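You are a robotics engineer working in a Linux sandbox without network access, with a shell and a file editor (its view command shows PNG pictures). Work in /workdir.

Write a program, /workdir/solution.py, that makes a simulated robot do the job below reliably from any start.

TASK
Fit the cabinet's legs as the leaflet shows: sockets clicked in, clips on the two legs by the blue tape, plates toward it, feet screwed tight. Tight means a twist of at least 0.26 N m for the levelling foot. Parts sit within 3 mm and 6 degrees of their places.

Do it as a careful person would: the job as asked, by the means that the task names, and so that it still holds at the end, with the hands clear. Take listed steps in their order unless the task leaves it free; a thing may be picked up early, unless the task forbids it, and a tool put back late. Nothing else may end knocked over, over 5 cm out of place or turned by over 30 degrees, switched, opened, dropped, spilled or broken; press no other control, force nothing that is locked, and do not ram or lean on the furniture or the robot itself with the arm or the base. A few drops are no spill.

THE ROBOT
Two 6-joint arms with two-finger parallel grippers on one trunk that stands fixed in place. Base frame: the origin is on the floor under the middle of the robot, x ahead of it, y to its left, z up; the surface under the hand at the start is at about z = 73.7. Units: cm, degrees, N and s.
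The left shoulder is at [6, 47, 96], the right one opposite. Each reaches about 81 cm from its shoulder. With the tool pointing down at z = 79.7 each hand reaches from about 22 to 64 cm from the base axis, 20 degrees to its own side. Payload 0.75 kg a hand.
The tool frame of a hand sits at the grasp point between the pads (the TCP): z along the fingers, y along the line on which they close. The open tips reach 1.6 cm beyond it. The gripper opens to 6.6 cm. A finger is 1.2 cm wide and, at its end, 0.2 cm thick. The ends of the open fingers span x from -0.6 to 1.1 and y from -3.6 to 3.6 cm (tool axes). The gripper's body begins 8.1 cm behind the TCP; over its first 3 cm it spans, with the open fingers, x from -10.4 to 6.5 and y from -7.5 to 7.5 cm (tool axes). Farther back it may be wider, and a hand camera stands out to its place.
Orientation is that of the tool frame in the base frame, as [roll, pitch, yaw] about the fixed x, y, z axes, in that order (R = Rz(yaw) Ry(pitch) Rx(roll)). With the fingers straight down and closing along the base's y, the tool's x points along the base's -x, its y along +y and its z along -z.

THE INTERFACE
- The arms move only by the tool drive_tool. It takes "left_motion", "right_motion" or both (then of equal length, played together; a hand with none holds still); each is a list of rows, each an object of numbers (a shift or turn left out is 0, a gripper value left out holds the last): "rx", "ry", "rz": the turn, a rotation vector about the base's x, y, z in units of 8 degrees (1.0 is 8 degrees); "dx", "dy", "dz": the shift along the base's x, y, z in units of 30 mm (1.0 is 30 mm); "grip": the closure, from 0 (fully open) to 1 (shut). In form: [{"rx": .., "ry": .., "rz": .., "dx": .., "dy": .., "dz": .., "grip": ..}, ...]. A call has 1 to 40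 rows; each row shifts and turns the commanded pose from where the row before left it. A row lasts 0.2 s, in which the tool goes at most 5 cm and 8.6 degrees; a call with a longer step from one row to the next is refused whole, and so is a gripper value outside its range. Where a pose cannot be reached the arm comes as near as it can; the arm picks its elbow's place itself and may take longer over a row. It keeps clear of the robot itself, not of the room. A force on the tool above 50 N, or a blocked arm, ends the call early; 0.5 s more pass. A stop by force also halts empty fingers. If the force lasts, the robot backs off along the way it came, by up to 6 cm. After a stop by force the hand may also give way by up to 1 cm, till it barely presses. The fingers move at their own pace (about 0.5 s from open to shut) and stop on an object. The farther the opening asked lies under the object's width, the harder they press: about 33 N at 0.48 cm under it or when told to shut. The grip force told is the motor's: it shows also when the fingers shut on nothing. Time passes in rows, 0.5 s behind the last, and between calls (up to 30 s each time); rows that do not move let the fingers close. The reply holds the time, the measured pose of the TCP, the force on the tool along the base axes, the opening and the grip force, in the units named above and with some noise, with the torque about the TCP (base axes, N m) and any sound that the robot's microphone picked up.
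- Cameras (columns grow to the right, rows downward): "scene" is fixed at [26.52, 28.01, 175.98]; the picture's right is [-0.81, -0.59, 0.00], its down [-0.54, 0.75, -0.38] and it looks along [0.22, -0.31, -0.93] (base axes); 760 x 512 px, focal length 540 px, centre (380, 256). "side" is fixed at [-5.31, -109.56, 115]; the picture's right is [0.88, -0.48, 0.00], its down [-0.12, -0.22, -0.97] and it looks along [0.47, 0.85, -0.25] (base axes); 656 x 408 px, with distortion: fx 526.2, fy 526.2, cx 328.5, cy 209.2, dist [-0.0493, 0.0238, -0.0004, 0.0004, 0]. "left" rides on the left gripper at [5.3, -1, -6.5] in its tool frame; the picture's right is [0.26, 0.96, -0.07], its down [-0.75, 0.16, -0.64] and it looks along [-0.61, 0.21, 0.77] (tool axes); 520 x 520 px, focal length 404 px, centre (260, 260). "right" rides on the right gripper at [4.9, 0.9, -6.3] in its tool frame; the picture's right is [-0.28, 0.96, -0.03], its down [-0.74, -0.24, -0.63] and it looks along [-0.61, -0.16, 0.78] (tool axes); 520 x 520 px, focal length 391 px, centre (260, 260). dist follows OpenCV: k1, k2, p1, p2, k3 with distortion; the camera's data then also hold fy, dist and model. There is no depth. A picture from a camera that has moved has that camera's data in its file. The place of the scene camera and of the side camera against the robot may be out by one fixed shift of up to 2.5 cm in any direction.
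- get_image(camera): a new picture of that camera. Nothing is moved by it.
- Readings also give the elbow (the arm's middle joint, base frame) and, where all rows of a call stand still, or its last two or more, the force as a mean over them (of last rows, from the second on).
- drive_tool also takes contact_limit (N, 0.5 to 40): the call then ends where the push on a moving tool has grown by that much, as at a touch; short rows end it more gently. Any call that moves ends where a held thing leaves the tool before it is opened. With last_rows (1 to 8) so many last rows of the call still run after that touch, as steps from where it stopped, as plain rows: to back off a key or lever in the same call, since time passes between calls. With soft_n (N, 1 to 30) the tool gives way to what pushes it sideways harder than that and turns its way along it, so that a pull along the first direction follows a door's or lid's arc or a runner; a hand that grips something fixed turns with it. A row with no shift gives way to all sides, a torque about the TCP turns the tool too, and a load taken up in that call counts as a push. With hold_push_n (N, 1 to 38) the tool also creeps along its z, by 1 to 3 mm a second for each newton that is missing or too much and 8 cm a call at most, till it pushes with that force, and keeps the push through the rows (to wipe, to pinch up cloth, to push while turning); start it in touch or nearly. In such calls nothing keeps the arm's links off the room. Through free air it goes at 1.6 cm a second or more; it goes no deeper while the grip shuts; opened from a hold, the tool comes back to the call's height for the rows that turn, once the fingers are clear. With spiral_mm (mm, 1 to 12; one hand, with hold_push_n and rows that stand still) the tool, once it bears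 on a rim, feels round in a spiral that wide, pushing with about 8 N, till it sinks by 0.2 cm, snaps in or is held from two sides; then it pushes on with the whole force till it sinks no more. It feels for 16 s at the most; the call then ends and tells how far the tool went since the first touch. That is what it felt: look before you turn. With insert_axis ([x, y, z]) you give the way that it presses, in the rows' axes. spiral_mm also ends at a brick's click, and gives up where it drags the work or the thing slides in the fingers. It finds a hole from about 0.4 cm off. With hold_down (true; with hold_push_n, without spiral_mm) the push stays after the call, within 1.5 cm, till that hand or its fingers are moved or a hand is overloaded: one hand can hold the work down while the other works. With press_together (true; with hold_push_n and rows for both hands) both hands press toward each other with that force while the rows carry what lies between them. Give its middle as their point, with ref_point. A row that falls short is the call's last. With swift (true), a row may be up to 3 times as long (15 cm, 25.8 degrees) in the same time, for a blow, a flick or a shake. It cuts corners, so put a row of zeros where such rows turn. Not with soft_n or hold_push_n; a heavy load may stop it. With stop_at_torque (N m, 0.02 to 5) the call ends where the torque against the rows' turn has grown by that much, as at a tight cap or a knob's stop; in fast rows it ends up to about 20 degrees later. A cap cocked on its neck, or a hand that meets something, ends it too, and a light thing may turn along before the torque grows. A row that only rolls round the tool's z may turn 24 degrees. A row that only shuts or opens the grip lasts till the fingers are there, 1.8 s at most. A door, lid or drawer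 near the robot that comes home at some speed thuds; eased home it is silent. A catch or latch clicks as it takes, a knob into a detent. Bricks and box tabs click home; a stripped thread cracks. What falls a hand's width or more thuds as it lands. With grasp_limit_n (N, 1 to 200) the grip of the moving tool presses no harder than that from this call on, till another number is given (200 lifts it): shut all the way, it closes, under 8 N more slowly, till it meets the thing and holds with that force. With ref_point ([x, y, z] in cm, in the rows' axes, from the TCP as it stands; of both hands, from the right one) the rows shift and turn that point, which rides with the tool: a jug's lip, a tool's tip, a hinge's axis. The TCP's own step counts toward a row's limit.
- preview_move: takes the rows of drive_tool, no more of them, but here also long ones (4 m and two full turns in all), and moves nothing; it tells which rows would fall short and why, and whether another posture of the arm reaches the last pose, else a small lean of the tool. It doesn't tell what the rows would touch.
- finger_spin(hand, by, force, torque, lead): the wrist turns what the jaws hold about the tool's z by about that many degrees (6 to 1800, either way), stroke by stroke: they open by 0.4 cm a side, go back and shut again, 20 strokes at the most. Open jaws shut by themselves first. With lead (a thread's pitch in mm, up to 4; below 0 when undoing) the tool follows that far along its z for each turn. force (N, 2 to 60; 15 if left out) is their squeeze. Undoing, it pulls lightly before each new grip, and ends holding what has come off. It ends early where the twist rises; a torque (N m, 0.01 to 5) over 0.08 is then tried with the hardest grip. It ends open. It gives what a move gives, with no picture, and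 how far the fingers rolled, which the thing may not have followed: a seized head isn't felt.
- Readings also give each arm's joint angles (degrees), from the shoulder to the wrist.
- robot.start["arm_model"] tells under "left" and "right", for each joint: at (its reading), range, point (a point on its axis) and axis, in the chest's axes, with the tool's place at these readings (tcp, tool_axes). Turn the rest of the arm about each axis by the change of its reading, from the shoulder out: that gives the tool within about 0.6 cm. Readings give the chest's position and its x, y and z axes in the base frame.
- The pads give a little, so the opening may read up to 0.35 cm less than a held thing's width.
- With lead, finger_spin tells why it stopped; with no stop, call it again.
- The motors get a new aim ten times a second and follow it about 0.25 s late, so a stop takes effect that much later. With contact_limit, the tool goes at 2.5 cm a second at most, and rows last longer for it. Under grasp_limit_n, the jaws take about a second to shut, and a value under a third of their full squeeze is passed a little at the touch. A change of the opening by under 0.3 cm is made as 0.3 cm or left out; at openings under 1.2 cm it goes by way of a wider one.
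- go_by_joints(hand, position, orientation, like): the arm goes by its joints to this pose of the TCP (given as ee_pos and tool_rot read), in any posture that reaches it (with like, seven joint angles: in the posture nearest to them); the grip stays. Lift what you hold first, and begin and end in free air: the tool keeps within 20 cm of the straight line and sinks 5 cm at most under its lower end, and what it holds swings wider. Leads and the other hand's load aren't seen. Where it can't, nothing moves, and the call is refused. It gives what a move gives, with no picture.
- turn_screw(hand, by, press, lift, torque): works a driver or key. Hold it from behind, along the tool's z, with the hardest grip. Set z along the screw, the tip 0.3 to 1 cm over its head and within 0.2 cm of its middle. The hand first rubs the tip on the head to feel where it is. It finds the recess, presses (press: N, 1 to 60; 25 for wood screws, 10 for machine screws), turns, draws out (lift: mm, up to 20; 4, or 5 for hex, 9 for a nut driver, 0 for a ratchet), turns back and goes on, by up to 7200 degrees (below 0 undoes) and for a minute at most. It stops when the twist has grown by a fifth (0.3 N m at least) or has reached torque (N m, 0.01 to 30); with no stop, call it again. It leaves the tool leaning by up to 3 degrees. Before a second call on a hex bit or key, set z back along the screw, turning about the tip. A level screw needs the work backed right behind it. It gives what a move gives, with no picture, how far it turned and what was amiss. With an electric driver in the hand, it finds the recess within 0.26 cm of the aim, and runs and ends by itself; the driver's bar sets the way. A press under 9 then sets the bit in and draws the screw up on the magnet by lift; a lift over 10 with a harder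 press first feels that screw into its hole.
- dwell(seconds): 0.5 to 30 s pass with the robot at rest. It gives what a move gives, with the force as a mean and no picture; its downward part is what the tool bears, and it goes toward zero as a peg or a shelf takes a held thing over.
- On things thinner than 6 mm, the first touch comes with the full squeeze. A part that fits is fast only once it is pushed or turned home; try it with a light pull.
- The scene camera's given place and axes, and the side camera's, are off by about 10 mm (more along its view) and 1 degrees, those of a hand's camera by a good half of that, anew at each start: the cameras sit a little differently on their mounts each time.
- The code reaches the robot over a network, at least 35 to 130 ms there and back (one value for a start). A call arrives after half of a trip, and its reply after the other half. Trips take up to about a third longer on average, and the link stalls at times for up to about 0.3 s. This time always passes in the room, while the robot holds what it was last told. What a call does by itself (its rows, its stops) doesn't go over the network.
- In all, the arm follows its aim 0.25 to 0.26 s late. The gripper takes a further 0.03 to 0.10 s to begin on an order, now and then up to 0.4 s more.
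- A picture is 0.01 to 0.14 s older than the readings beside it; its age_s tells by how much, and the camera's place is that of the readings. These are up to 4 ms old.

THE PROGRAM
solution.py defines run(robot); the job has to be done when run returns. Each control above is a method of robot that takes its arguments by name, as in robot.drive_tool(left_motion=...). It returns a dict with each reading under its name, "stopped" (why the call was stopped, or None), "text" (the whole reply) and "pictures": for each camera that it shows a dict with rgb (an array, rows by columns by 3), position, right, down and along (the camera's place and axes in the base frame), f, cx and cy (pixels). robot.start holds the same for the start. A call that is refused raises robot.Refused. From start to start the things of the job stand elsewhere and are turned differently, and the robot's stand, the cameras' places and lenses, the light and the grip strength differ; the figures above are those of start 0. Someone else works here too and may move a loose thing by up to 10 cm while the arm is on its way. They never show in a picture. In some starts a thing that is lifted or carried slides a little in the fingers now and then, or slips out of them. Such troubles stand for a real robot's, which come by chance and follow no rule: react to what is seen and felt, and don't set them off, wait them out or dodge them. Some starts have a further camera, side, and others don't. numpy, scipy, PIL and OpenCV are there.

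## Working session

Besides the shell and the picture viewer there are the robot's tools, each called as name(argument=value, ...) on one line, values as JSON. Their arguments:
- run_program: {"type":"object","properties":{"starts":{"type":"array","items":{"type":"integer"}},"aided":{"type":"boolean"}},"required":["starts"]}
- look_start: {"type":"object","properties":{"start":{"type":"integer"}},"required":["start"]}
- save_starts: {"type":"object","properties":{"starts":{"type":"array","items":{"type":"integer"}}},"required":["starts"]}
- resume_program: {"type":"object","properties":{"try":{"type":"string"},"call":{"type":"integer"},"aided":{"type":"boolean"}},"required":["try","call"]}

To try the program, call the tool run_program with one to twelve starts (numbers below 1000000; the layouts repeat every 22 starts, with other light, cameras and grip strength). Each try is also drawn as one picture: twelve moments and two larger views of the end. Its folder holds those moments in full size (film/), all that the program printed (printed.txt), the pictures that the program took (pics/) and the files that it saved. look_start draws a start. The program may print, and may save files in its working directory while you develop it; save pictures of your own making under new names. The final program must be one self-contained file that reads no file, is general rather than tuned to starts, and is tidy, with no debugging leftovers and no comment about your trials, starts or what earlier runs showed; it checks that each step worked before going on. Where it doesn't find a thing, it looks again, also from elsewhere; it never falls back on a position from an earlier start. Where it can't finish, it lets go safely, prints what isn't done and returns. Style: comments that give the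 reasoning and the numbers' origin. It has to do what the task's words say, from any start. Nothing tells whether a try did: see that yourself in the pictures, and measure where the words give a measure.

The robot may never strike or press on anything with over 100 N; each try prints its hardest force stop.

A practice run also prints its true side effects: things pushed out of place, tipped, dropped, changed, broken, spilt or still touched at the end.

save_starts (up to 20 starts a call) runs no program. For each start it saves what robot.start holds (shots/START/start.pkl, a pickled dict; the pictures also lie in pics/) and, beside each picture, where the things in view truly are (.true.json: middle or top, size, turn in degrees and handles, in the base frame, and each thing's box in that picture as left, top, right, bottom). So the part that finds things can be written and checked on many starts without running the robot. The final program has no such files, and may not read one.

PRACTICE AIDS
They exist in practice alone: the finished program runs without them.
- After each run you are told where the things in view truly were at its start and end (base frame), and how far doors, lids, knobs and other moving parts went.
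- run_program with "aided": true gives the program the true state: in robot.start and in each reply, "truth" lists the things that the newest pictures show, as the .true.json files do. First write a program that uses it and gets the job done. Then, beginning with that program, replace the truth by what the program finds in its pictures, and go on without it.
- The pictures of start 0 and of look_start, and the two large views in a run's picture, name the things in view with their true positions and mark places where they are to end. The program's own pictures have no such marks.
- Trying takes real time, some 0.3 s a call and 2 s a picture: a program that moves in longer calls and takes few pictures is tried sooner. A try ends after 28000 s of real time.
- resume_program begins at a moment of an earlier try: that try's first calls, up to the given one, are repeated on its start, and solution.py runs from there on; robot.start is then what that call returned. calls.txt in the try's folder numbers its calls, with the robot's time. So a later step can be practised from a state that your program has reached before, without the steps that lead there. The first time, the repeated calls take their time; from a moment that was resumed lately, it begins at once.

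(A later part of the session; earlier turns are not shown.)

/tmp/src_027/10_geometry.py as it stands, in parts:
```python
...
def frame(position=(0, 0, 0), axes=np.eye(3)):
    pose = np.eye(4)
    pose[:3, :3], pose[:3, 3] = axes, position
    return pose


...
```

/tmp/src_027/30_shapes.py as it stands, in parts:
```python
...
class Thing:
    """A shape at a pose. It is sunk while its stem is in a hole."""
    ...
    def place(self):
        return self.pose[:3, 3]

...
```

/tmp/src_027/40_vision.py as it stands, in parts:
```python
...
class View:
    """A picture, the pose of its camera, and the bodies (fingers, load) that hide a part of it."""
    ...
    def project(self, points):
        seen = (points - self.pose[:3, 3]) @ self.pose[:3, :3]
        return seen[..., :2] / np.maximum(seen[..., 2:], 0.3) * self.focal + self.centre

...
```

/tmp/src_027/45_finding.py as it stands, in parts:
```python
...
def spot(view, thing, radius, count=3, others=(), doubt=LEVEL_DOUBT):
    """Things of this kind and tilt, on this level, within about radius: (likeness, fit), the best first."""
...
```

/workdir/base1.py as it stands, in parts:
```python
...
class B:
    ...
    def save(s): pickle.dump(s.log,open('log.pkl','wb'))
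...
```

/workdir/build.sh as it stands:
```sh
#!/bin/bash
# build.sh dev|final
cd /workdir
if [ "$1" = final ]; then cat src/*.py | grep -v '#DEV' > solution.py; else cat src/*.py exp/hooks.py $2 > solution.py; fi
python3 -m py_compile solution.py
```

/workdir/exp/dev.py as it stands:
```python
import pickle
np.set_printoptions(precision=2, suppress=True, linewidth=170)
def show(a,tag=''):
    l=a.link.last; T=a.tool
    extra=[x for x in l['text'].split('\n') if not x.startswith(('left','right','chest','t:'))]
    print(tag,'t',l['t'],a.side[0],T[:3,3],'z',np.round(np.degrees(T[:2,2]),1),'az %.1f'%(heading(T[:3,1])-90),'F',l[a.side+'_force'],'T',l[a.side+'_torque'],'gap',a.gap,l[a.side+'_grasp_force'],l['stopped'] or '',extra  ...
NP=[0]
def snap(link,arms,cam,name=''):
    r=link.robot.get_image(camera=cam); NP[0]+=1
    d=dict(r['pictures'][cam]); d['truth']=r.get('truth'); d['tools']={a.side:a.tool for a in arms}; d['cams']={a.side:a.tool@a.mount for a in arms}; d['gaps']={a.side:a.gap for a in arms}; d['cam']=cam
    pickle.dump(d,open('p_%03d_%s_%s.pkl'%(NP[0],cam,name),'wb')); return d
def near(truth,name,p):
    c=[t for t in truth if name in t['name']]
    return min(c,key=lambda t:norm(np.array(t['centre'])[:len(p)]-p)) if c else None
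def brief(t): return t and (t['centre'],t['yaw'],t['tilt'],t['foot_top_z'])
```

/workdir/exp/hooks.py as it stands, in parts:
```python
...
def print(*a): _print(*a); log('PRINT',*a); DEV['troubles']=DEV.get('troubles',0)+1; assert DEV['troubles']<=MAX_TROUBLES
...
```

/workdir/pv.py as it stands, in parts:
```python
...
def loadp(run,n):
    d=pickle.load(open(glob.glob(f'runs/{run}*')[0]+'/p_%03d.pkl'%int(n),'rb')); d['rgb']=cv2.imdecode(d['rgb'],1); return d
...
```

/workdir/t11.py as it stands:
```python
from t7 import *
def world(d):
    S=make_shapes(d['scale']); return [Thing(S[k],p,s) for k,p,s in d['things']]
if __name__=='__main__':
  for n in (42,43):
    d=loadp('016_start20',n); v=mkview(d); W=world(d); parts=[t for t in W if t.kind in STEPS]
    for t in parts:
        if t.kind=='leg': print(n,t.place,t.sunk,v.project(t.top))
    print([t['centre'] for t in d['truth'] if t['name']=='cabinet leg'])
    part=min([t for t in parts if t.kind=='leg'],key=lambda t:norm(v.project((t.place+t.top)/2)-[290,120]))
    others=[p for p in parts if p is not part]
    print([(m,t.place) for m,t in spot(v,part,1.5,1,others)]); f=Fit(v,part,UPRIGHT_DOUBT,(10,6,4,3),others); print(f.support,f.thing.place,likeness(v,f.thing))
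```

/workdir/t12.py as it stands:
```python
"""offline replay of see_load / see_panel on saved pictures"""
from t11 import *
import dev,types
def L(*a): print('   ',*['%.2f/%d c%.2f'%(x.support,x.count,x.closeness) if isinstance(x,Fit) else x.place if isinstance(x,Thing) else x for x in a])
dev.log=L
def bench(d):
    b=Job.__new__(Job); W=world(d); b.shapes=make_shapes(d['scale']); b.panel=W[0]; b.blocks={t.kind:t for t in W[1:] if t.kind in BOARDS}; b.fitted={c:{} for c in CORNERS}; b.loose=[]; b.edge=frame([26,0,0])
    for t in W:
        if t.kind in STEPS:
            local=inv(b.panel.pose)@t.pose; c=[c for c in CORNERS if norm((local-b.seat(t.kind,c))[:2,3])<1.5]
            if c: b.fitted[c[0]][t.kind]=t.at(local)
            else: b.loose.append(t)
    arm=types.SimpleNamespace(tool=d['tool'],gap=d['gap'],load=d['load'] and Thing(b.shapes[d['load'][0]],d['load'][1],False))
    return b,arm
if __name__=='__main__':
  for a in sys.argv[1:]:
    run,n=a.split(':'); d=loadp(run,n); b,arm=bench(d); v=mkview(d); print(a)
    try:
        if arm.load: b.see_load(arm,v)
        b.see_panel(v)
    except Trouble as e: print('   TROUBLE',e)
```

View /workdir/v/a.png

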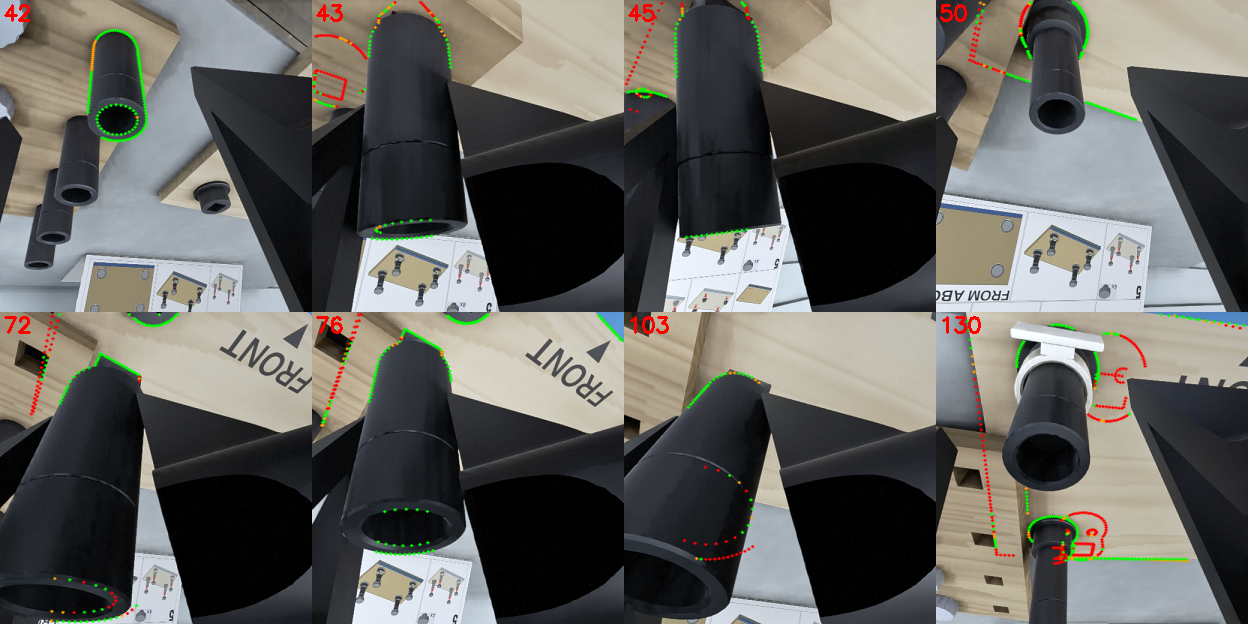

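```bash
cd /workdir && grep " survey \|  block" runs/027_start242/log.txt | sed -E 's/\[([-0-9.]+) ([-0-9.]+) [-0-9.]+\] y[-0-9]+ t[0-9.]+/(\1,\2)/g; s/\.[0-9][0-9]([,)])/\1/g' | grep -v "  block socket" | cut -c1-230 | head -14; python3 - <<'E'
from t12 import *
from PIL import Image
d=loadp('027_start242',51); im=Image.fromarray(d['rgb']); b,_=bench(d); v=View(d,d['pose']); c=v.project(b.blocks['leg block'].place).astype(int)
im.crop((c[0]-150,c[1]-100,c[0]+130,c[1]+130)).resize((840,690),Image.BICUBIC).save('v/a.png')
g=Thing(b.shapes['leg'],frame([53,0,b.table+2.2*b.scale]))
print([(round(m,2),round(f.support,2),f.thing.place[:2].round()) for m,f in spot(v,g,66,12)])
E
```

```text
  86 #22 c48   block leg block 0.86 1.00
  86 #22 c48 survey 31.58 -4.40 panel(55,4) socket block(65,36) leg block(47,-34) socket(60,39) socket(68,41) socket(62,31) socket(70,33) clip(46,27) clip(44,37) leg(58,-31) leg(43,-30) leg(50,-31) leg(35,-30) foot(50,-38) foot(35
 199 #31 c130   block leg block 0.86 1.00
 199 #31 c130 survey 31.58 -4.40 panel(55,3) socket block(65,36) leg block(47,-34) socket(62,31) socket(68,41) clip(46,27) clip(44,37) leg(43,-30) leg(50,-31) leg(58,-31) leg(35,-30) foot(50,-38) foot(43,-38) foot(35,-38) foot(58,
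 388 #44 c263   block leg block 0.02 0.00
 388 #44 c263 survey 31.58 -4.40 panel(41,0) socket block(65,36) clip(46,27) clip(44,37)
 410 #46 c275   block leg block 0.48 1.00
 410 #46 c275 survey 31.58 -4.40 panel(41,1) socket block(65,36) leg block(52,-20) clip(46,27) clip(44,37) foot(55,-25) foot(47,-24) foot(63,-25) foot(40,-24)
 478 #51 c325   block leg block 0.46 1.00
 478 #51 c325 survey 31.58 -4.40 panel(41,1) socket block(65,36) leg block(52,-20) clip(46,27) clip(44,37) foot(47,-24) foot(55,-25) foot(40,-24) foot(63,-25)
 625 #69 c371   block leg block 0.45 1.00
 625 #69 c371 survey 31.58 -4.40 panel(41,1) socket block(65,36) leg block(52,-20) clip(46,27) clip(44,37) leg(56,-18) foot(47,-24) foot(55,-25) foot(40,-24) foot(63,-25)
 671 #73 c392   block leg block 0.47 1.00
 671 #73 c392 survey 31.58 -4.40 panel(41,1) socket block(65,36) leg block(52,-21) clip(46,27) clip(44,37) leg(48,-18) foot(47,-25) foot(55,-25) foot(40,-24) foot(63,-26)
[(np.float64(0.71), 0.62, array([ 56., -19.])), (np.float64(0.71), 0.87, array([ 50., -12.])), (np.float64(0.68), 0.69, array([ 49., -19.])), (np.float64(0.66), 0.58, array([ 64., -19.]))]
```

View /workdir/v/a.png

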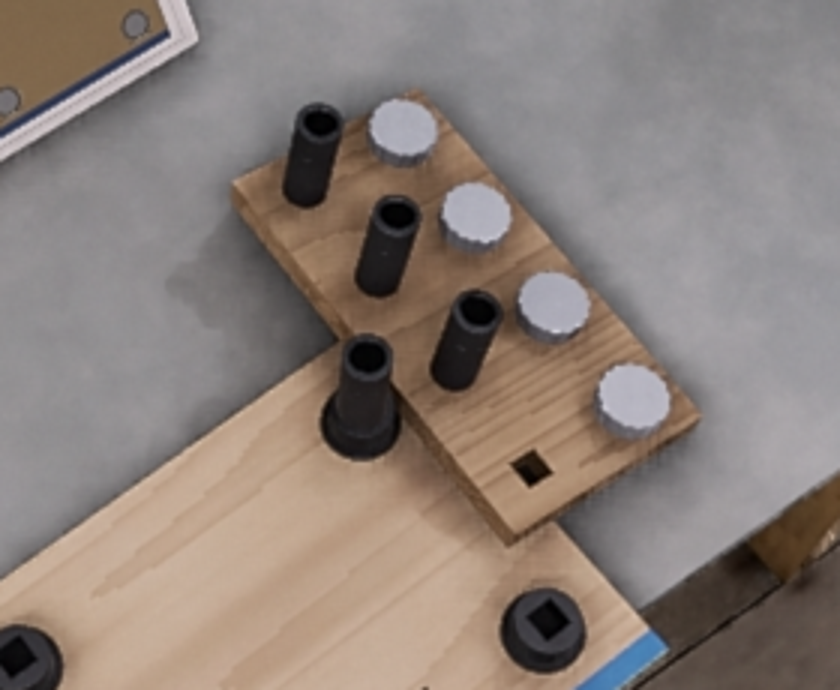

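```bash
cd /workdir; sed -n '240,256p' runs/027_start242/calls.txt | cut -c1-160; ls runs/027_start242/s_2*; cat mkresume.py; cat > solution.py <<'E'
import numpy as np
def run(robot):
    for cam in ('right','scene'):
        r=robot.get_image(camera=cam)
    s=robot.start
    print(s['right_ee_pos'],s['right_tool_rot'],s['right_force'])
    for t in r['truth']:
        if t['name'] in('leg block','cabinet leg'): print(t['name'],t['centre'],t['yaw'],t['tilt'])
E
```

```text
240 354.0 s drive_tool
241 355.2 s drive_tool
242 355.3 s get_image
243 357.8 s drive_tool
244 357.9 s get_image
245 359.4 s drive_tool
246 360.2 s drive_tool
247 362.4 s drive_tool
248 363.1 s drive_tool
249 363.9 s drive_tool
250 365.6 s drive_tool
251 366.6 s drive_tool
252 368.6 s drive_tool
253 373.3 s drive_tool
254 373.4 s get_image
255 374.9 s drive_tool
256 376.1 s drive_tool
runs/027_start242/s_242.pkl
"""mkresume.py RUN CALL [main.py]: builds solution.py to go on from that call. Uses s_CALL.pkl if there, else log + last picture."""
import sys,glob,pickle,base64,re,os,subprocess,numpy as np
run,call=sys.argv[1],int(sys.argv[2]); D=glob.glob(f'runs/{run}*')[0]; start=int(re.search(r'start(\d+)',D)[1])
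if os.path.exists(f'{D}/s_{call}.pkl'): st=pickle.load(open(f'{D}/s_{call}.pkl','rb'))
else:
    L=open(D+'/log.txt').read().split('\n'); L=[l for l in L if (m:=re.match(r' *\d+ #(\d+) c(\d+)',l)) and int(m[2])<=call]
    n=int(re.match(r' *\d+ #(\d+)',L[-1])[1]); d=pickle.load(open(D+'/p_%03d.pkl'%n,'rb'))
    S=sorted(glob.glob(D+'/s_*.pkl'))
    if S: st=pickle.load(open(S[-1],'rb'))
    else:
        s=pickle.load(open(f'shots/{start}/start.pkl','rb'))
        for p in s['pictures'].values(): p['rgb']=p['rgb'].shape
        v=np.array([float(x) for x in re.search(r'calibrated \[(.*?)\]','\n'.join(L))[1].split()]); e=re.search(r'survey (\S+) (\S+)','\n'.join(L))
        st=dict(start=s,values=v,edge=(float(e[1]),float(e[2])))
    st.update(things=d['things'],scale=d['scale'],done=None)
    if 'scene_pose' not in st:
        st['scene_pose']=[p['pose'] for k in range(n,0,-1) for p in [pickle.load(open(D+'/p_%03d.pkl'%k,'rb'))] if p['cam']=='scene'][0]
open('/tmp/res.py','w').write(f'STATE=pickle.loads(__import__("base64").b64decode({base64.b64encode(pickle.dumps(st))!r}))\n'+(open(sys.argv[3]).read() if len(sys.argv)>3 else ''))
subprocess.run(['./build.sh','dev','/tmp/res.py'])
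```

resume_program(try="027_start242", call=252, aided=true)

```text
start 242: the program ran to its end; ended at 369 s after 2 calls; force stops 0; side effects: lg leg0 is still touched; lg floor hangs over the edge; picture: runs/028_start242/film.png
truly, at the start (base frame, cm): cabinet floor panel middle [55.0, 3.6, 74.5], turned -70.0 degrees; cabinet leg middle [34.9, -31.0, 78.4], turned 85.0 degrees; kick board clip middle [44.6, 37.3, 74.5], turned -89.0 degrees; cabinet leg middle [42.6, -31.3, 78.4], turned 88.0 degrees; kick board clip middle [46.3, 27.3, 74.5], turned -111.0 degrees; cabinet leg middle [50.3, -31.5, 78.4], turned 88.0 degrees; cabinet leg middle [58.0, -31.8, 78.4], turned 88.0 degrees; leg socket middle [60.4, 39.2, 76.1], turned -77.0 degrees; levelling foot middle [34.6, -38.6, 75.6], turned -67.0 degrees; leg socket middle [62.3, 31.1, 76.1], turned -77.0 degrees; levelling foot middle [42.3, -38.9, 75.6], turned -47.0 degrees; leg socket middle [68.5, 41.2, 76.1], turned -77.0 degrees; levelling foot middle [50.0, -39.1, 75.6], turned -81.0 degrees; leg socket middle [70.4, 33.0, 76.1], turned -77.0 degrees; levelling foot middle [57.7, -39.4, 75.6], turned 53.0 degrees; leg block middle [46.3, -35.3, 74.7], turned -92.0 degrees
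truly, at the end (base frame, cm): cabinet floor panel middle [41.1, 0.5, 74.5], turned -94.0 degrees; cabinet leg middle [34.5, -31.3, 80.5], turned 84.0 degrees; kick board clip middle [44.6, 37.3, 74.5], turned -89.0 degrees; cabinet leg middle [42.3, -31.9, 79.9], turned 86.0 degrees; kick board clip middle [46.3, 27.3, 74.5], turned -111.0 degrees; cabinet leg middle [50.0, -32.3, 79.4], turned 87.0 degrees; cabinet leg middle [57.7, -32.8, 79.0], turned 87.0 degrees; leg socket middle [33.6, 13.6, 76.1], turned -94.0 degrees; levelling foot middle [34.0, -38.9, 77.4], turned -69.0 degrees; leg socket middle [50.3, 12.5, 76.1], turned -94.0 degrees; levelling foot middle [41.7, -39.4, 76.9], turned -49.0 degrees; leg socket middle [48.6, -12.6, 76.1], turned -94.0 degrees; levelling foot middle [49.4, -39.8, 76.4], turned -82.0 degrees; leg socket middle [31.9, -11.5, 76.1], turned -94.0 degrees; levelling foot middle [57.1, -40.2, 75.9], turned 52.0 degrees; leg block middle [45.7, -35.9, 75.9], turned -94.0 degrees
[34.43, -31.51, 82.01] [-180.0, 9.0, -141.0] [0.8, 0.3, -10.5]
cabinet leg [34.5, -31.3, 80.5] 84.0 1
cabinet leg [42.3, -31.9, 79.9] 86.0 4
cabinet leg [50.0, -32.3, 79.4] 87.0 4
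cabinet leg [57.7, -32.8, 79.0] 87.0 4
leg block [45.7, -35.9, 75.9] -94.0 4
```

```bash
cd /workdir && cat > solution.py <<'E'
import numpy as np
def run(robot):
    out=open('o.txt','w')
    def show(tag,s):
        r=robot.get_image(camera='scene')
        b=[t for t in r['truth'] if t['name']=='leg block']; l=min([t for t in r['truth'] if t['name']=='cabinet leg'],key=lambda t:t['centre'][0])
        print(tag,s['right_ee_pos'],s['right_tool_rot'],s['right_force'],s['right_torque'][2],'leg',l['centre'],l['yaw'],l['tilt'],'block',b and (b[0]['centre'],b[0]['yaw'],b[0]['tilt']),file=out,flush=True)
    show('start',robot.start)
    for a in (2,2,2,-2,-2,-2,-2,-2,2,2):
        show('tw%d'%a,robot.drive_tool(right_motion=[dict(rz=a/8)]))
E
```

```text
(no output)
```

resume_program(try="027_start242", call=252, aided=true)

```text
start 242: the program ran to its end; ended at 378 s after 21 calls; force stops 0; side effects: lg leg0 is still touched; lg floor hangs over the edge; picture: runs/029_start242/film.png
truly, at the start (base frame, cm): cabinet floor panel middle [55.0, 3.6, 74.5], turned -70.0 degrees; cabinet leg middle [34.9, -31.0, 78.4], turned 85.0 degrees; kick board clip middle [44.6, 37.3, 74.5], turned -89.0 degrees; cabinet leg middle [42.6, -31.3, 78.4], turned 88.0 degrees; kick board clip middle [46.3, 27.3, 74.5], turned -111.0 degrees; cabinet leg middle [50.3, -31.5, 78.4], turned 88.0 degrees; cabinet leg middle [58.0, -31.8, 78.4], turned 88.0 degrees; leg socket middle [60.4, 39.2, 76.1], turned -77.0 degrees; levelling foot middle [34.6, -38.6, 75.6], turned -67.0 degrees; leg socket middle [62.3, 31.1, 76.1], turned -77.0 degrees; levelling foot middle [42.3, -38.9, 75.6], turned -47.0 degrees; leg socket middle [68.5, 41.2, 76.1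], turned -77.0 degrees; levelling foot middle [50.0, -39.1, 75.6], turned -81.0 degrees; leg socket middle [70.4, 33.0, 76.1], turned -77.0 degrees; levelling foot middle [57.7, -39.4, 75.6], turned 53.0 degrees; leg block middle [46.3, -35.3, 74.7], turned -92.0 degrees
truly, at the end (base frame, cm): cabinet floor panel middle [41.1, 0.5, 74.5], turned -94.0 degrees; cabinet leg middle [34.9, -31.0, 81.0], turned 84.0 degrees; kick board clip middle [44.6, 37.3, 74.5], turned -89.0 degrees; cabinet leg middle [42.0, -31.8, 78.4], turned 86.0 degrees; kick board clip middle [46.3, 27.3, 74.5], turned -111.0 degrees; cabinet leg middle [49.7, -32.3, 78.4], turned 87.0 degrees; cabinet leg middle [57.5, -32.7, 78.4], turned 86.0 degrees; leg socket middle [33.6, 13.6, 76.1], turned -94.0 degrees; levelling foot middle [34.0, -38.9, 75.6], turned -67.0 degrees; leg socket middle [50.3, 12.5, 76.1], turned -94.0 degrees; levelling foot middle [41.6, -39.3, 75.6], turned -60.0 degrees; leg socket middle [48.6, -12.6, 76.1], turned -94.0 degrees; levelling foot middle [49.3, -39.7, 75.6], turned -87.0 degrees; leg socket middle [31.9, -11.5, 76.1], turned -94.0 degrees; levelling foot middle [56.9, -40.4, 75.6], turned 51.0 degrees; leg block middle [45.7, -35.9, 74.7], turned -94.0 degrees
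```

```bash
cd /workdir && cat runs/029_start242/o.txt; python3 - <<'E'
from PIL import Image
import glob
f=sorted(glob.glob('runs/028_start242/pics/*.png')); print(f[-3:])
a=Image.open([x for x in f if 'right' in x][-1]); b=Image.open([x for x in f if 'scene' in x][-1]); c=Image.new('RGB',(a.width+b.width,520)); c.paste(a,(0,0)); c.paste(b,(a.width,0)); c.save('v/a.png')
E
```

```text
start [34.43, -31.51, 82.01] [-180.0, 9.0, -141.0] [0.8, 0.3, -10.5] 0.26 leg [34.5, -31.3, 80.5] 84.0 1 block ([45.7, -35.9, 75.9], -94.0, 4)
tw2 [34.57, -31.32, 82.36] [-179.9, 9.7, -139.3] [-1.3, 0.2, -5.9] -0.01 leg [34.7, -31.1, 80.8] 86.0 0 block ([45.7, -35.9, 74.7], -94.0, 0)
tw2 [34.55, -31.28, 82.37] [179.8, 9.8, -137.7] [-2.4, 1.0, -5.2] -0.04 leg [34.7, -31.1, 80.9] 87.0 0 block ([45.7, -35.9, 74.7], -94.0, 0)
tw2 [34.58, -31.27, 82.41] [179.9, 9.8, -135.4] [-3.1, -0.3, -4.0] -0.07 leg [34.7, -31.0, 80.9] 90.0 0 block ([45.7, -35.9, 74.7], -94.0, 0)
tw-2 [34.84, -31.33, 82.49] [-179.9, 10.1, -137.3] [1.6, 0.4, -3.2] 0.05 leg [34.9, -31.1, 81.0] 88.0 0 block ([45.7, -35.9, 74.7], -94.0, 0)
tw-2 [34.82, -31.42, 82.47] [179.9, 9.9, -139.2] [-1.7, -1.3, -4.8] 0.06 leg [34.9, -31.2, 81.0] 86.0 0 block ([45.7, -35.9, 74.7], -94.0, 0)
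tw-2 [34.85, -31.55, 82.46] [-179.8, 9.7, -141.5] [0.0, -1.5, -3.7] 0.02 leg [35.0, -31.3, 80.9] 84.0 0 block ([45.7, -35.9, 74.7], -94.0, 0)
tw-2 [34.89, -31.51, 82.46] [-179.6, 9.8, -143.5] [0.6, -0.1, -4.3] 0.04 leg [35.0, -31.3, 80.9] 81.0 0 block ([45.7, -35.9, 74.7], -94.0, 0)
tw-2 [35.0, -31.51, 82.48] [-179.8, 10.0, -145.4] [3.4, -0.6, -4.5] 0.05 leg [35.0, -31.3, 80.9] 80.0 0 block ([45.7, -35.9, 74.7], -94.0, 0)
tw2 [34.8, -31.43, 82.44] [-179.8, 9.7, -143.6] [-0.7, -0.4, -4.0] -0.06 leg [34.9, -31.2, 80.9] 81.0 0 block ([45.7, -35.9, 74.7], -94.0, 0)
tw2 [34.79, -31.26, 82.45] [-179.9, 9.9, -141.3] [0.4, 1.1, -4.9] -0.07 leg [34.9, -31.0, 81.0] 84.0 0 block ([45.7, -35.9, 74.7], -94.0, 0)
['runs/028_start242/pics/291_right.png', 'runs/028_start242/pics/292_scene.png']
```

View /workdir/v/a.png

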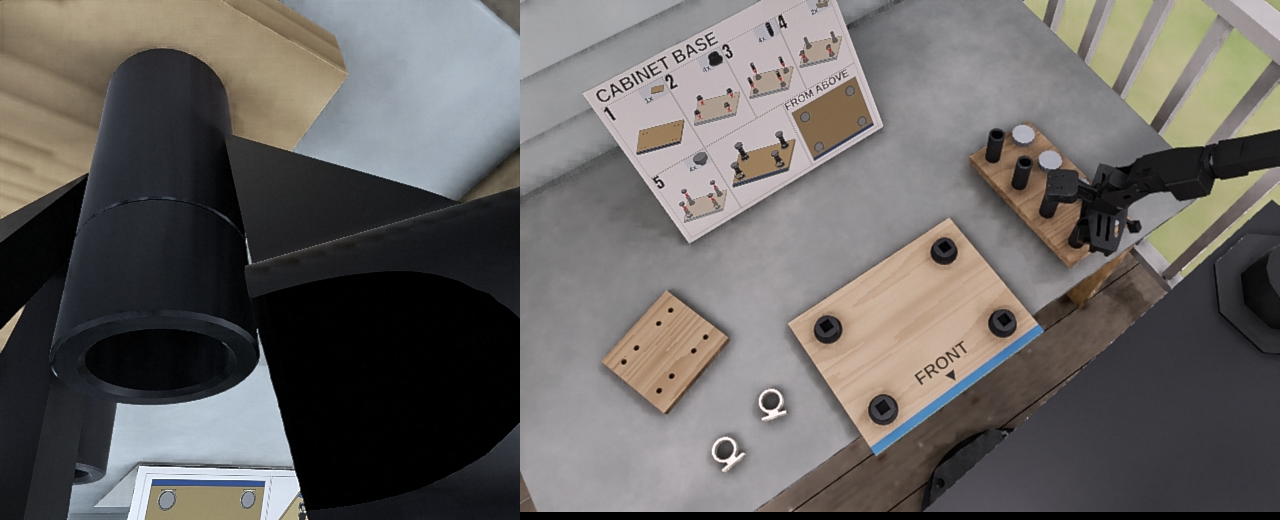

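```bash
cd /workdir && ls && wc -l src/*.py && cat build.sh && cat src/10_geometry.py src/20_arm.py
```

```text
__pycache__
base0.py
base1.py
build.sh
cal6.py
calfit.py
calstudy.py
dev.py
ed.py
exp
kp.py
lg.sh
mkresume.py
mont.py
mp.py
pics
pv.py
runs
sag.py
shots
solution.py
src
start0
stats.py
t1.py
t10.py
t11.py
t12.py
t13.py
t14.py
t15.py
t16.py
t17.py
t18.py
t2.py
t3.py
t4.py
t5.py
t6.py
t7.py
t8.py
t9.py
tools.py
tr.py
v
   130 src/10_geometry.py
   324 src/20_arm.py
   168 src/30_shapes.py
   206 src/40_vision.py
   151 src/45_finding.py
    56 src/50_calibration.py
   379 src/60_bench.py
   388 src/70_handling.py
   415 src/80_job.py
  2217 total
#!/bin/bash
# build.sh dev|final
cd /workdir
if [ "$1" = final ]; then cat src/*.py | grep -v '#DEV' > solution.py; else cat src/*.py exp/hooks.py $2 > solution.py; fi
python3 -m py_compile solution.py
"""Fits four legs to a cabinet's floor panel in the leaflet's order: sockets, legs, clips, feet.

1. Both hands look at the panel from many sides; that finds the arms' errors and the size of the kit.
2. Each part is found in the scene picture and again from close by, and picked. If the other hand has
   to fit it, it is stood on the panel for that hand.
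3. One picture of the held part and its hole aims it; the last millimetre is felt for.
4. Each step is checked: a socket by its click, a leg and a clip by a look, a foot by its twist.
5. The back corners are out of reach, so the panel is drawn near for the work and pushed back after it.
"""

import functools
import itertools

import cv2
import numpy as np
from scipy.optimize import least_squares
from scipy.spatial.transform import Rotation

# ---------------------------------------------------------------------------
# Geometry. Poses are 4 x 4 matrices; lengths are in cm, angles in degrees.
# ---------------------------------------------------------------------------

UP = np.array([0.0, 0.0, 1.0])
DOWN = np.diag([-1.0, 1.0, -1.0])  # the tool's axes with the fingers straight down
norm = np.linalg.norm
inv = np.linalg.inv


def rot(vector):
    return cv2.Rodrigues(np.radians(np.asarray(vector, float)))[0]


def rotvec(matrix):
    return np.degrees(Rotation.from_matrix(matrix[:3, :3]).as_rotvec())


def rot_y(angle):
    return rot([0, angle, 0])


def rot_z(angle):
    return rot([0, 0, angle])


def frame(position=(0, 0, 0), axes=np.eye(3)):
    pose = np.eye(4)
    pose[:3, :3], pose[:3, 3] = axes, position
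    return pose


def upright(position, yaw):
    return frame(position, rot_z(yaw))


def from_six(six):
    return frame(six[:3], rot(six[3:]))


def to_six(pose):
    return np.r_[pose[:3, 3], rotvec(pose)]


def carry(pose, points):
    return np.asarray(points, float) @ pose[:3, :3].T + pose[:3, 3]


def shifted(pose, shift):
    return frame(pose[:3, 3] + shift, pose[:3, :3])


def raised(pose, height):
    return shifted(pose, UP * height)


def turned(pose, centre, angle):
    """The pose turned about the plumb line through centre."""
    return upright(centre, angle) @ frame(-np.asarray(centre)) @ pose


def spun(pose, angle):
    """The pose turned about its own z."""
    return pose @ upright((0, 0, 0), angle)


def between(a, b, share):
    turn = rotvec(b[:3, :3] @ a[:3, :3].T)
    return frame(a[:3, 3] + (b[:3, 3] - a[:3, 3]) * share, rot(turn * share) @ a[:3, :3])


def heading(vector):
    return float(np.degrees(np.arctan2(vector[1], vector[0])))


def toward(angle):
    return rot_z(angle)[:, 0]


def yaw_of(pose):
    return heading(pose[:3, 0])


def tilt_of(pose):
    return float(np.degrees(np.arccos(np.clip(pose[2, 2], -1, 1))))


def wrap(angle, period=360.0):
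    return (angle + period / 2) % period - period / 2


def unit(vector):
    return vector / np.maximum(norm(vector, axis=-1, keepdims=True), 1e-9)


def leaning(azimuth, lean):
    """Tool axes with the fingers swung up from plumb by lean, toward azimuth."""
    return rot_z(azimuth) @ rot_y(-lean) @ DOWN


class Trouble(Exception):
    """A step that didn't work; its text says which."""


class Stopped(Trouble):
    """A move that the robot ended early."""


class Missing(Trouble):
    """A part that the fingers didn't find between them."""


# ---------------------------------------------------------------------------
# The arms
# ---------------------------------------------------------------------------

JOINTS = [0, 1, 3, 4, 5, 6]  # the third of the seven readings is a joint that can't move
OPENING = 6.6
FINGER_REACH = 1.75  # beyond the TCP, at the openings used here
STRAIGHTEST = 24.0  # least bend of the elbow: straighter, the arm no longer follows its rows
STAND_EDGE = 16.3  # the x behind which, by preview_move, a hand at table height would meet the robot's stand
WRIST_RADIUS = 5.0
# The corners of the gripper's body, from the robot's description.
HAND_CORNERS = np.array([[6.5, 0, -8.1, 1], [4, 7.5, -8.1, 1], [4, -7.5, -8.1, 1], [-10.4, 0, -8.1, 1]]).T
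# The servos, measured as command minus reading in slow free moves and in touch:
LINK_WEIGHTS = (7.8, 6.9, 8.8)  # N: upper arm, forearm, hand
SAG = np.array([0, 0.165, 0.17, 0.4, 0.4, 0])  # degrees per N m of that weight
STICTION = np.array([0.28, 0.05, 0.4, 0.15, 0.15, 0.29])  # degrees; see Arm.aim
STIFFNESS = np.array([0.75, 4.6, 4.0, 1.4, 1.4, 0.18])  # N m per degree


class Link:
    """The robot, its newest readings and the sounds heard."""

    def __init__(self, robot):
        self.robot, self.last, self.heard = robot, robot.start, ""

    def call(self, control, **arguments):
        self.last = getattr(self.robot, control)(**arguments)
        self.heard += " ".join(line for line in self.last["text"].lower().split("\n")
                               if not line.startswith(("left", "right", "chest", "t:")))
        return self.last

    def picture(self, camera):
        return self.robot.get_image(camera=camera)["pictures"][camera]


class Arm:
    """One arm: its kinematics as read and as they truly are, and moves that allow for its soft joints."""

    def __init__(self, link, side):
        self.link, self.side = link, side
        start = link.robot.start
        model = start["arm_model"][side]
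        points = np.array(model["point"]) + np.round(start["chest position"], 1)
        self.shoulder = points[1]
        upper, fore = points[3] - points[1], points[5] - points[3]
        self.lengths = norm(upper), norm(fore), norm(np.subtract(model["tcp"], model["point"][5]))
        self.crook = np.degrees(np.arccos(unit(upper) @ unit(fore))) - model["at"][3]
        self.sense = np.sign(model["axis"][0][2])  # the left arm counts its three rolls backward
        self.limits = np.array(model["range"])[JOINTS]
        self.bracket = inv(self.forward(np.array(model["at"])[JOINTS])) @ camera_pose(start["pictures"][side])
        self.upper_ray = unit(np.array([0, -start["pictures"][side]["cy"], start["pictures"][side]["f"]]))
        # What calibration finds: the joints' zero errors, the arm's true base, the camera's true seat.
        self.zero, self.base, self.mount = np.zeros(6), np.eye(4), self.bracket
        self.command = self.forward(self.q)  # rows are relative, so their sum is kept here
        self.trim = np.zeros(6)  # what the servo model misses; learnt while settling
        self.drift = np.zeros(6)  # the way in which each joint was last driven
        self.load = None  # the thing in the fingers, with its pose in the tool's frame
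        self.failures = []  # poses that the tool didn't get to

    # Kinematics

    def chain(self, q):
        """The tool's pose, and each joint's axis and a point on it."""
        waist = rot_z(self.sense * q[0])
        elbow = self.shoulder + waist @ rot_y(q[1] - self.crook)[:, 2] * self.lengths[0]
        fore = waist @ rot_y(q[1] + q[2]) @ rot_z(self.sense * q[3])
        wrist = elbow + fore[:, 2] * self.lengths[1]
        hand = fore @ rot_y(q[4]) @ rot_z(self.sense * q[5])
        axes = [UP * self.sense, waist[:, 1], waist[:, 1],
                fore[:, 2] * self.sense, fore[:, 1], hand[:, 2] * self.sense]
        points = [self.shoulder, self.shoulder, elbow, wrist, wrist, wrist]
        return frame(wrist + hand[:, 2] * self.lengths[2], hand), np.array(axes), np.array(points)

    def forward(self, q):
        return self.chain(q)[0]

    def span(self, bend):
        upper, fore, _ = self.lengths
        return np.sqrt(upper ** 2 + fore ** 2 + 2 * upper * fore * np.cos(np.radians(bend)))

    def wrist(self, poses):
        """From the shoulder to the wrist, at one true pose of the tool or many."""
        return poses[..., :3, 3] - poses[..., :3, 2] * self.lengths[2] - carry(self.base, self.shoulder)

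    def slack(self, poses):
        """How much farther the arm could stretch."""
        return self.span(STRAIGHTEST) - norm(self.wrist(poses), axis=-1)

    def strain(self, poses, most_twist=120.0, spare=1.0):
        """How unwelcome poses are: leaning, twisted, stretched. It is infinite where the arm can't go.

        Plans keep some spare, so that they stay possible when a closer look shifts them."""
        wrist, fingers, slack = self.wrist(poses), poses[..., :3, 2], self.slack(poses)
        out = np.arctan2(wrist[..., 1], wrist[..., 0])
        slant, fold = np.arccos(unit(wrist)[..., 2]), np.arccos(np.minimum(norm(wrist, axis=-1) / self.span(0), 1))
        fore, under = (np.stack([np.sin(drop) * np.cos(out), np.sin(drop) * np.sin(out), np.cos(drop)], axis=-1)
                       for drop in (slant + fold, slant + fold + np.pi / 2))
        pitch = np.degrees(np.arccos(np.clip((fore * fingers).sum(axis=-1), -1, 1)))
        twist = np.abs(wrap(np.degrees(np.arctan2(poses[..., 1, 1], poses[..., 0, 1]) - out) - 90))
        lean = np.degrees(np.arccos(np.clip(-fingers[..., 2], -1, 1)))
        bent = (pitch > 17 + 5 * spare) & (pitch < 120 - 3 * spare)  # a straight wrist is singular
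        bent &= ((under * fingers).sum(axis=-1) > -0.1) & (np.degrees(slant - fold) + self.crook < self.limits[1, 1])
        nearest = np.minimum((poses[..., 0, :] @ HAND_CORNERS).min(axis=-1),
                             self.shoulder[0] + wrist[..., 0] - WRIST_RADIUS)
        possible = (slack > 0.1 + 0.5 * spare) & bent & (twist < most_twist) & (nearest > STAND_EDGE + spare)
        costs = lean / 12 + (twist / 70) ** 2 + 0.7 * np.maximum(2.5 - slack, 0)
        for failed in self.failures:  # so that the next try is made another way
            costs = costs + 5 * (norm((poses - failed) @ HAND_CORNERS, axis=-2).max(axis=-1) < 4)
        return np.where(possible, costs, np.inf)

    def eased(self, pose):
        """The pose, leaning outward as much more as it takes to reach it."""
        for _ in range(20):
            if self.slack(pose) > 0.3:
                break
            pose = frame(pose[:3, 3], rot(toward(self.outward(pose[:3, 3]) - 90) * 1.5) @ pose[:3, :3])
        return pose

    def joints(self, pose):
        """The readings at which the tool truly has this pose, or comes nearest to it."""
        pose = inv(self.base) @ pose
        upper, fore, hand = self.lengths
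        wrist = pose[:3, 3] - pose[:3, 2] * hand - self.shoulder
        span = min(norm(wrist), self.span(STRAIGHTEST - 1))
        bend = np.arccos((span ** 2 - upper ** 2 - fore ** 2) / (2 * upper * fore))
        rise = np.arctan2(norm(wrist[:2]), wrist[2]) - np.arctan2(fore * np.sin(bend), upper + fore * np.cos(bend))
        waist = heading(wrist)
        rest = (rot_z(waist) @ rot_y(np.degrees(rise + bend))).T @ pose[:3, :3]
        roll, pitch = heading(rest[:, 2]), tilt_of(rest)
        spin = yaw_of((rot_z(roll) @ rot_y(pitch)).T @ rest)
        return np.array([self.sense * waist, np.degrees(rise) + self.crook, np.degrees(bend) - self.crook,
                         self.sense * roll, pitch, self.sense * spin]) - self.zero

    def outward(self, point):
        return heading(point[:2] - self.shoulder[:2])

    def wound(self, pose, axis):
        """How far the hand is turned about a plumb axis, from facing outward."""
        return wrap(heading(pose[:3, 1]) - 90 - self.outward(axis))

    def looking(self, axes, target, distance):
        """The tool pose that shows the target amid the part of the picture that the fingers leave free."""
        eye = self.mount[:3, 3]
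        tips, rim = unit(UP * FINGER_REACH - eye), self.mount[:3, :3] @ self.upper_ray
        ray = unit(rim + (tips - rim) * max(0.62, 0.3 / norm(tips - rim)))  # a part spans up to 0.5 radians
        return frame(target - axes @ (eye + ray * distance), axes)

    # Readings

    def reading(self, name):
        return np.array(self.link.last[f"{self.side}_{name}"], float)

    @property
    def q(self):
        """The joints. They are told to 0.1 degree (1 mm at the tool), so the finer pose reading refines them."""
        q = self.reading("joint angles")[JOINTS]
        pose, axes, points = self.chain(q)
        read = Rotation.from_euler("xyz", self.reading("tool_rot"), degrees=True).as_matrix()
        rates = np.vstack([5 * np.radians(np.cross(axes, pose[:3, 3] - points)).T, axes.T, np.eye(6)])
        gaps = np.r_[5 * (self.reading("ee_pos") - pose[:3, 3]), rotvec(read @ pose[:3, :3].T), np.zeros(6)]
        return q + np.linalg.lstsq(rates, gaps, rcond=None)[0]

    @property
    def tool(self):
        return self.base @ self.forward(self.q + self.zero)

    @property
    def gap(self):
        return float(self.reading("finger_gap"))

    @property
    def empty(self):
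        return self.gap < 0.8

    @property
    def twist(self):
        """The clockwise torque on what the fingers hold; about their axis, only the last joint's friction is in it."""
        return float(-self.reading("torque") @ self.tool[:3, 2] / -self.tool[2, 2])

    # The servos

    def weight_torques(self, q):
        pose, axes, points = self.chain(q)
        middles = [(points[1] + points[2]) / 2, (points[2] + points[3]) / 2, 0.55 * points[3] + 0.45 * pose[:3, 3]]
        torques = np.zeros(6)
        for middle, weight, count in zip(middles, LINK_WEIGHTS, (2, 3, 6)):
            torques[:count] -= weight * np.cross(axes, middle - points)[:count, 2] / 100
        return torques

    def aim(self, q, drift):
        """The joint command that comes to rest at q when driven the ways of drift."""
        torques = self.weight_torques(q)
        stiction = STICTION + [0, 0.095 * abs(torques[1]), 0, 0, 0, 0]  # the shoulder's grows with its load
        return q - SAG * torques + stiction * drift + self.trim

    def lead(self, q, force):
        """How far the command has to lie beyond the joints for the tool to exert this force."""
        pose, axes, points = self.chain(q)
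        return np.cross(axes, pose[:3, 3] - points) @ force / 100 / STIFFNESS

    def rows(self, commands, grip=None, swift=False):
        rows = []
        for q in commands:
            first, goal = self.command, self.forward(q)
            turn = norm(rotvec(goal[:3, :3] @ first[:3, :3].T)) / (3 if swift else 1)
            count = int(max(norm(goal[:3, 3] - first[:3, 3]) / 4.9, turn / 8.4)) + 1  # a row's limits
            for i in range(count):
                pose = between(first, goal, (i + 1) / count)
                step = np.r_[(pose[:3, 3] - self.command[:3, 3]) / 3,
                             rotvec(pose[:3, :3] @ self.command[:3, :3].T) / 8]
                rows.append(dict(zip(("dx", "dy", "dz", "rx", "ry", "rz"), step.tolist())))
                self.command = pose
        if grip is not None:
            rows[0]["grip"] = closure(grip)
        return rows

    def drive(self, rows, **options):
        for first in range(0, len(rows), 40):
            reply = self.link.call("drive_tool", **{f"{self.side}_motion": rows[first:first + 40]}, **options)
            if reply["stopped"]:
                self.command = None
                raise Stopped(f"the {self.side} arm was stopped ({reply['stopped']})")

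    def play(self, commands, grip=None, **options):
        self.drive(self.rows(commands, grip, options.get("swift")), **options)

    def track(self, poses, push=0.0, way=-UP):
        """Joint commands along true poses, with a push. Each joint is led by its stiction the way it has to go."""
        commands, last = [], self.q
        for pose in poses:
            q = self.joints(pose)
            moves = np.abs(q - last) > 0.06
            self.drift = np.where(moves, np.sign(q - last), self.drift * 0.6)
            last = np.where(moves, q, last)
            commands.append(self.aim(q, self.drift) + self.lead(q, way * push))
        return commands

    def path(self, goals, pace):
        """Poses, one a row, on straight lines through the goals; pace (cm a row) eases off at both ends."""
        poses = [self.tool] + list(goals)
        lengths = [max(norm(b[:3, 3] - a[:3, 3]), norm(rotvec(b @ inv(a))) * pace / 7.5, 1e-3)
                   for a, b in zip(poses, poses[1:])]
        marks = np.r_[0, np.cumsum(lengths)]
        count = int(marks[-1] / pace) + 3
        steps = np.minimum(np.minimum(np.arange(count) + 1, (count - np.arange(count)) ** 1.5 / 2.5), 2)
        places = np.interp(np.cumsum(steps) / steps.sum() * marks[-1], marks, np.arange(len(poses)))
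        legs = np.minimum(places.astype(int), len(goals) - 1)
        return [between(poses[i], poses[i + 1], place - i) for i, place in zip(legs, places)]

    def sweep(self, a, b):
        """Poses on the line from a to b, turning as the joints would, so never through the wrist's stop."""
        first, last = self.joints(a), self.joints(b)
        return [self.eased(frame(between(a, b, share)[:3, 3],
                                 (self.base @ self.forward(first + (last - first) * share + self.zero))[:3, :3]))
                for share in np.linspace(0, 1, 7)]

    # Moves

    def move(self, *goals, pace=3.5, grip=None, **options):
        self.play(self.track(self.path(goals, pace)), grip, **options)
        gap = to_six(inv(self.forward(self.q)) @ self.command)
        if norm(gap[:3]) > 9 or norm(gap[3:]) > 20:  # twice what sag and stiction open up
            self.command = None
            raise Trouble(f"the {self.side} arm didn't follow")

    def settle(self, goal, within=0.06, point=(0, 0, 0), tries=8):
        """Works the tool's point to within that many cm of its goal, sideways, and tells whether it got there.

        Only in free air."""
        target = self.joints(goal)
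        for attempt in range(tries + 1):
            tool, miss = self.tool, target - self.q
            off = carry(goal, point) - carry(tool, point)
            self.trim = np.clip(self.trim + 0.6 * np.clip(miss, -1, 1) * np.abs(self.drift), -1.2, 1.2)
            near = max(norm(off[:2]), abs(off[2]) / 2.5, norm(rotvec(goal @ inv(tool))) / 10) < within
            if near or attempt == tries:
                return near
            self.drift = np.sign(miss) * (np.abs(miss) > np.array([0.5, 1.5, 1.0, 1.7, 1.7, 4.0]) * within)
            self.play([self.aim(target, self.drift)])

    def confirm(self, goal, within, complaint):
        if norm((self.tool - goal)[:3, 3]) > within:
            self.failures.append(goal)
            raise Trouble(complaint)

    def jump(self, goal):
        """Goes to a true pose by an absolute order, after which the command is known exactly."""
        pose = self.forward(self.aim(self.joints(goal), 0))
        angles = Rotation.from_matrix(pose[:3, :3]).as_euler("xyz", degrees=True)
        self.link.call("go_by_joints", hand=self.side, position=pose[:3, 3].tolist(), orientation=angles.tolist(),
                       like=np.insert(self.joints(goal), 2, 0).tolist())
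        self.command = pose

    def push(self, pose, force):
        """Bears straight down with that many newtons, where the tool is at or near the pose."""
        q = self.joints(pose)
        self.drift = np.clip(self.lead(q, -UP * force) / 0.3, -1, 1)
        self.play([self.aim(q, self.drift) + self.lead(q, -UP * force)] * 2)

    def relax(self):
        """Takes the force off whatever the tool touches, so that nothing springs when the fingers open."""
        self.drift = np.zeros(6)
        self.play([self.aim(self.q, 0)] * 2)

        self.drive([{"grip": closure(opening)}, {"dx": 0.0}])

    def back_off(self):
        """Rises 3 cm by plain rows, then makes the command known again; a stopped call leaves it unknown."""
        self.drive([{"dz": 0.2}] * 5)
        self.trim = np.zeros(6)
        self.jump(self.eased(self.tool))


def closure(opening):
    return float(np.clip(1 - opening / OPENING, 0, 1))


def camera_pose(picture):
    axes = np.array([picture["right"], picture["down"], picture["along"]], float).T
    return frame(picture["position"], Rotation.from_matrix(axes).as_matrix())
```

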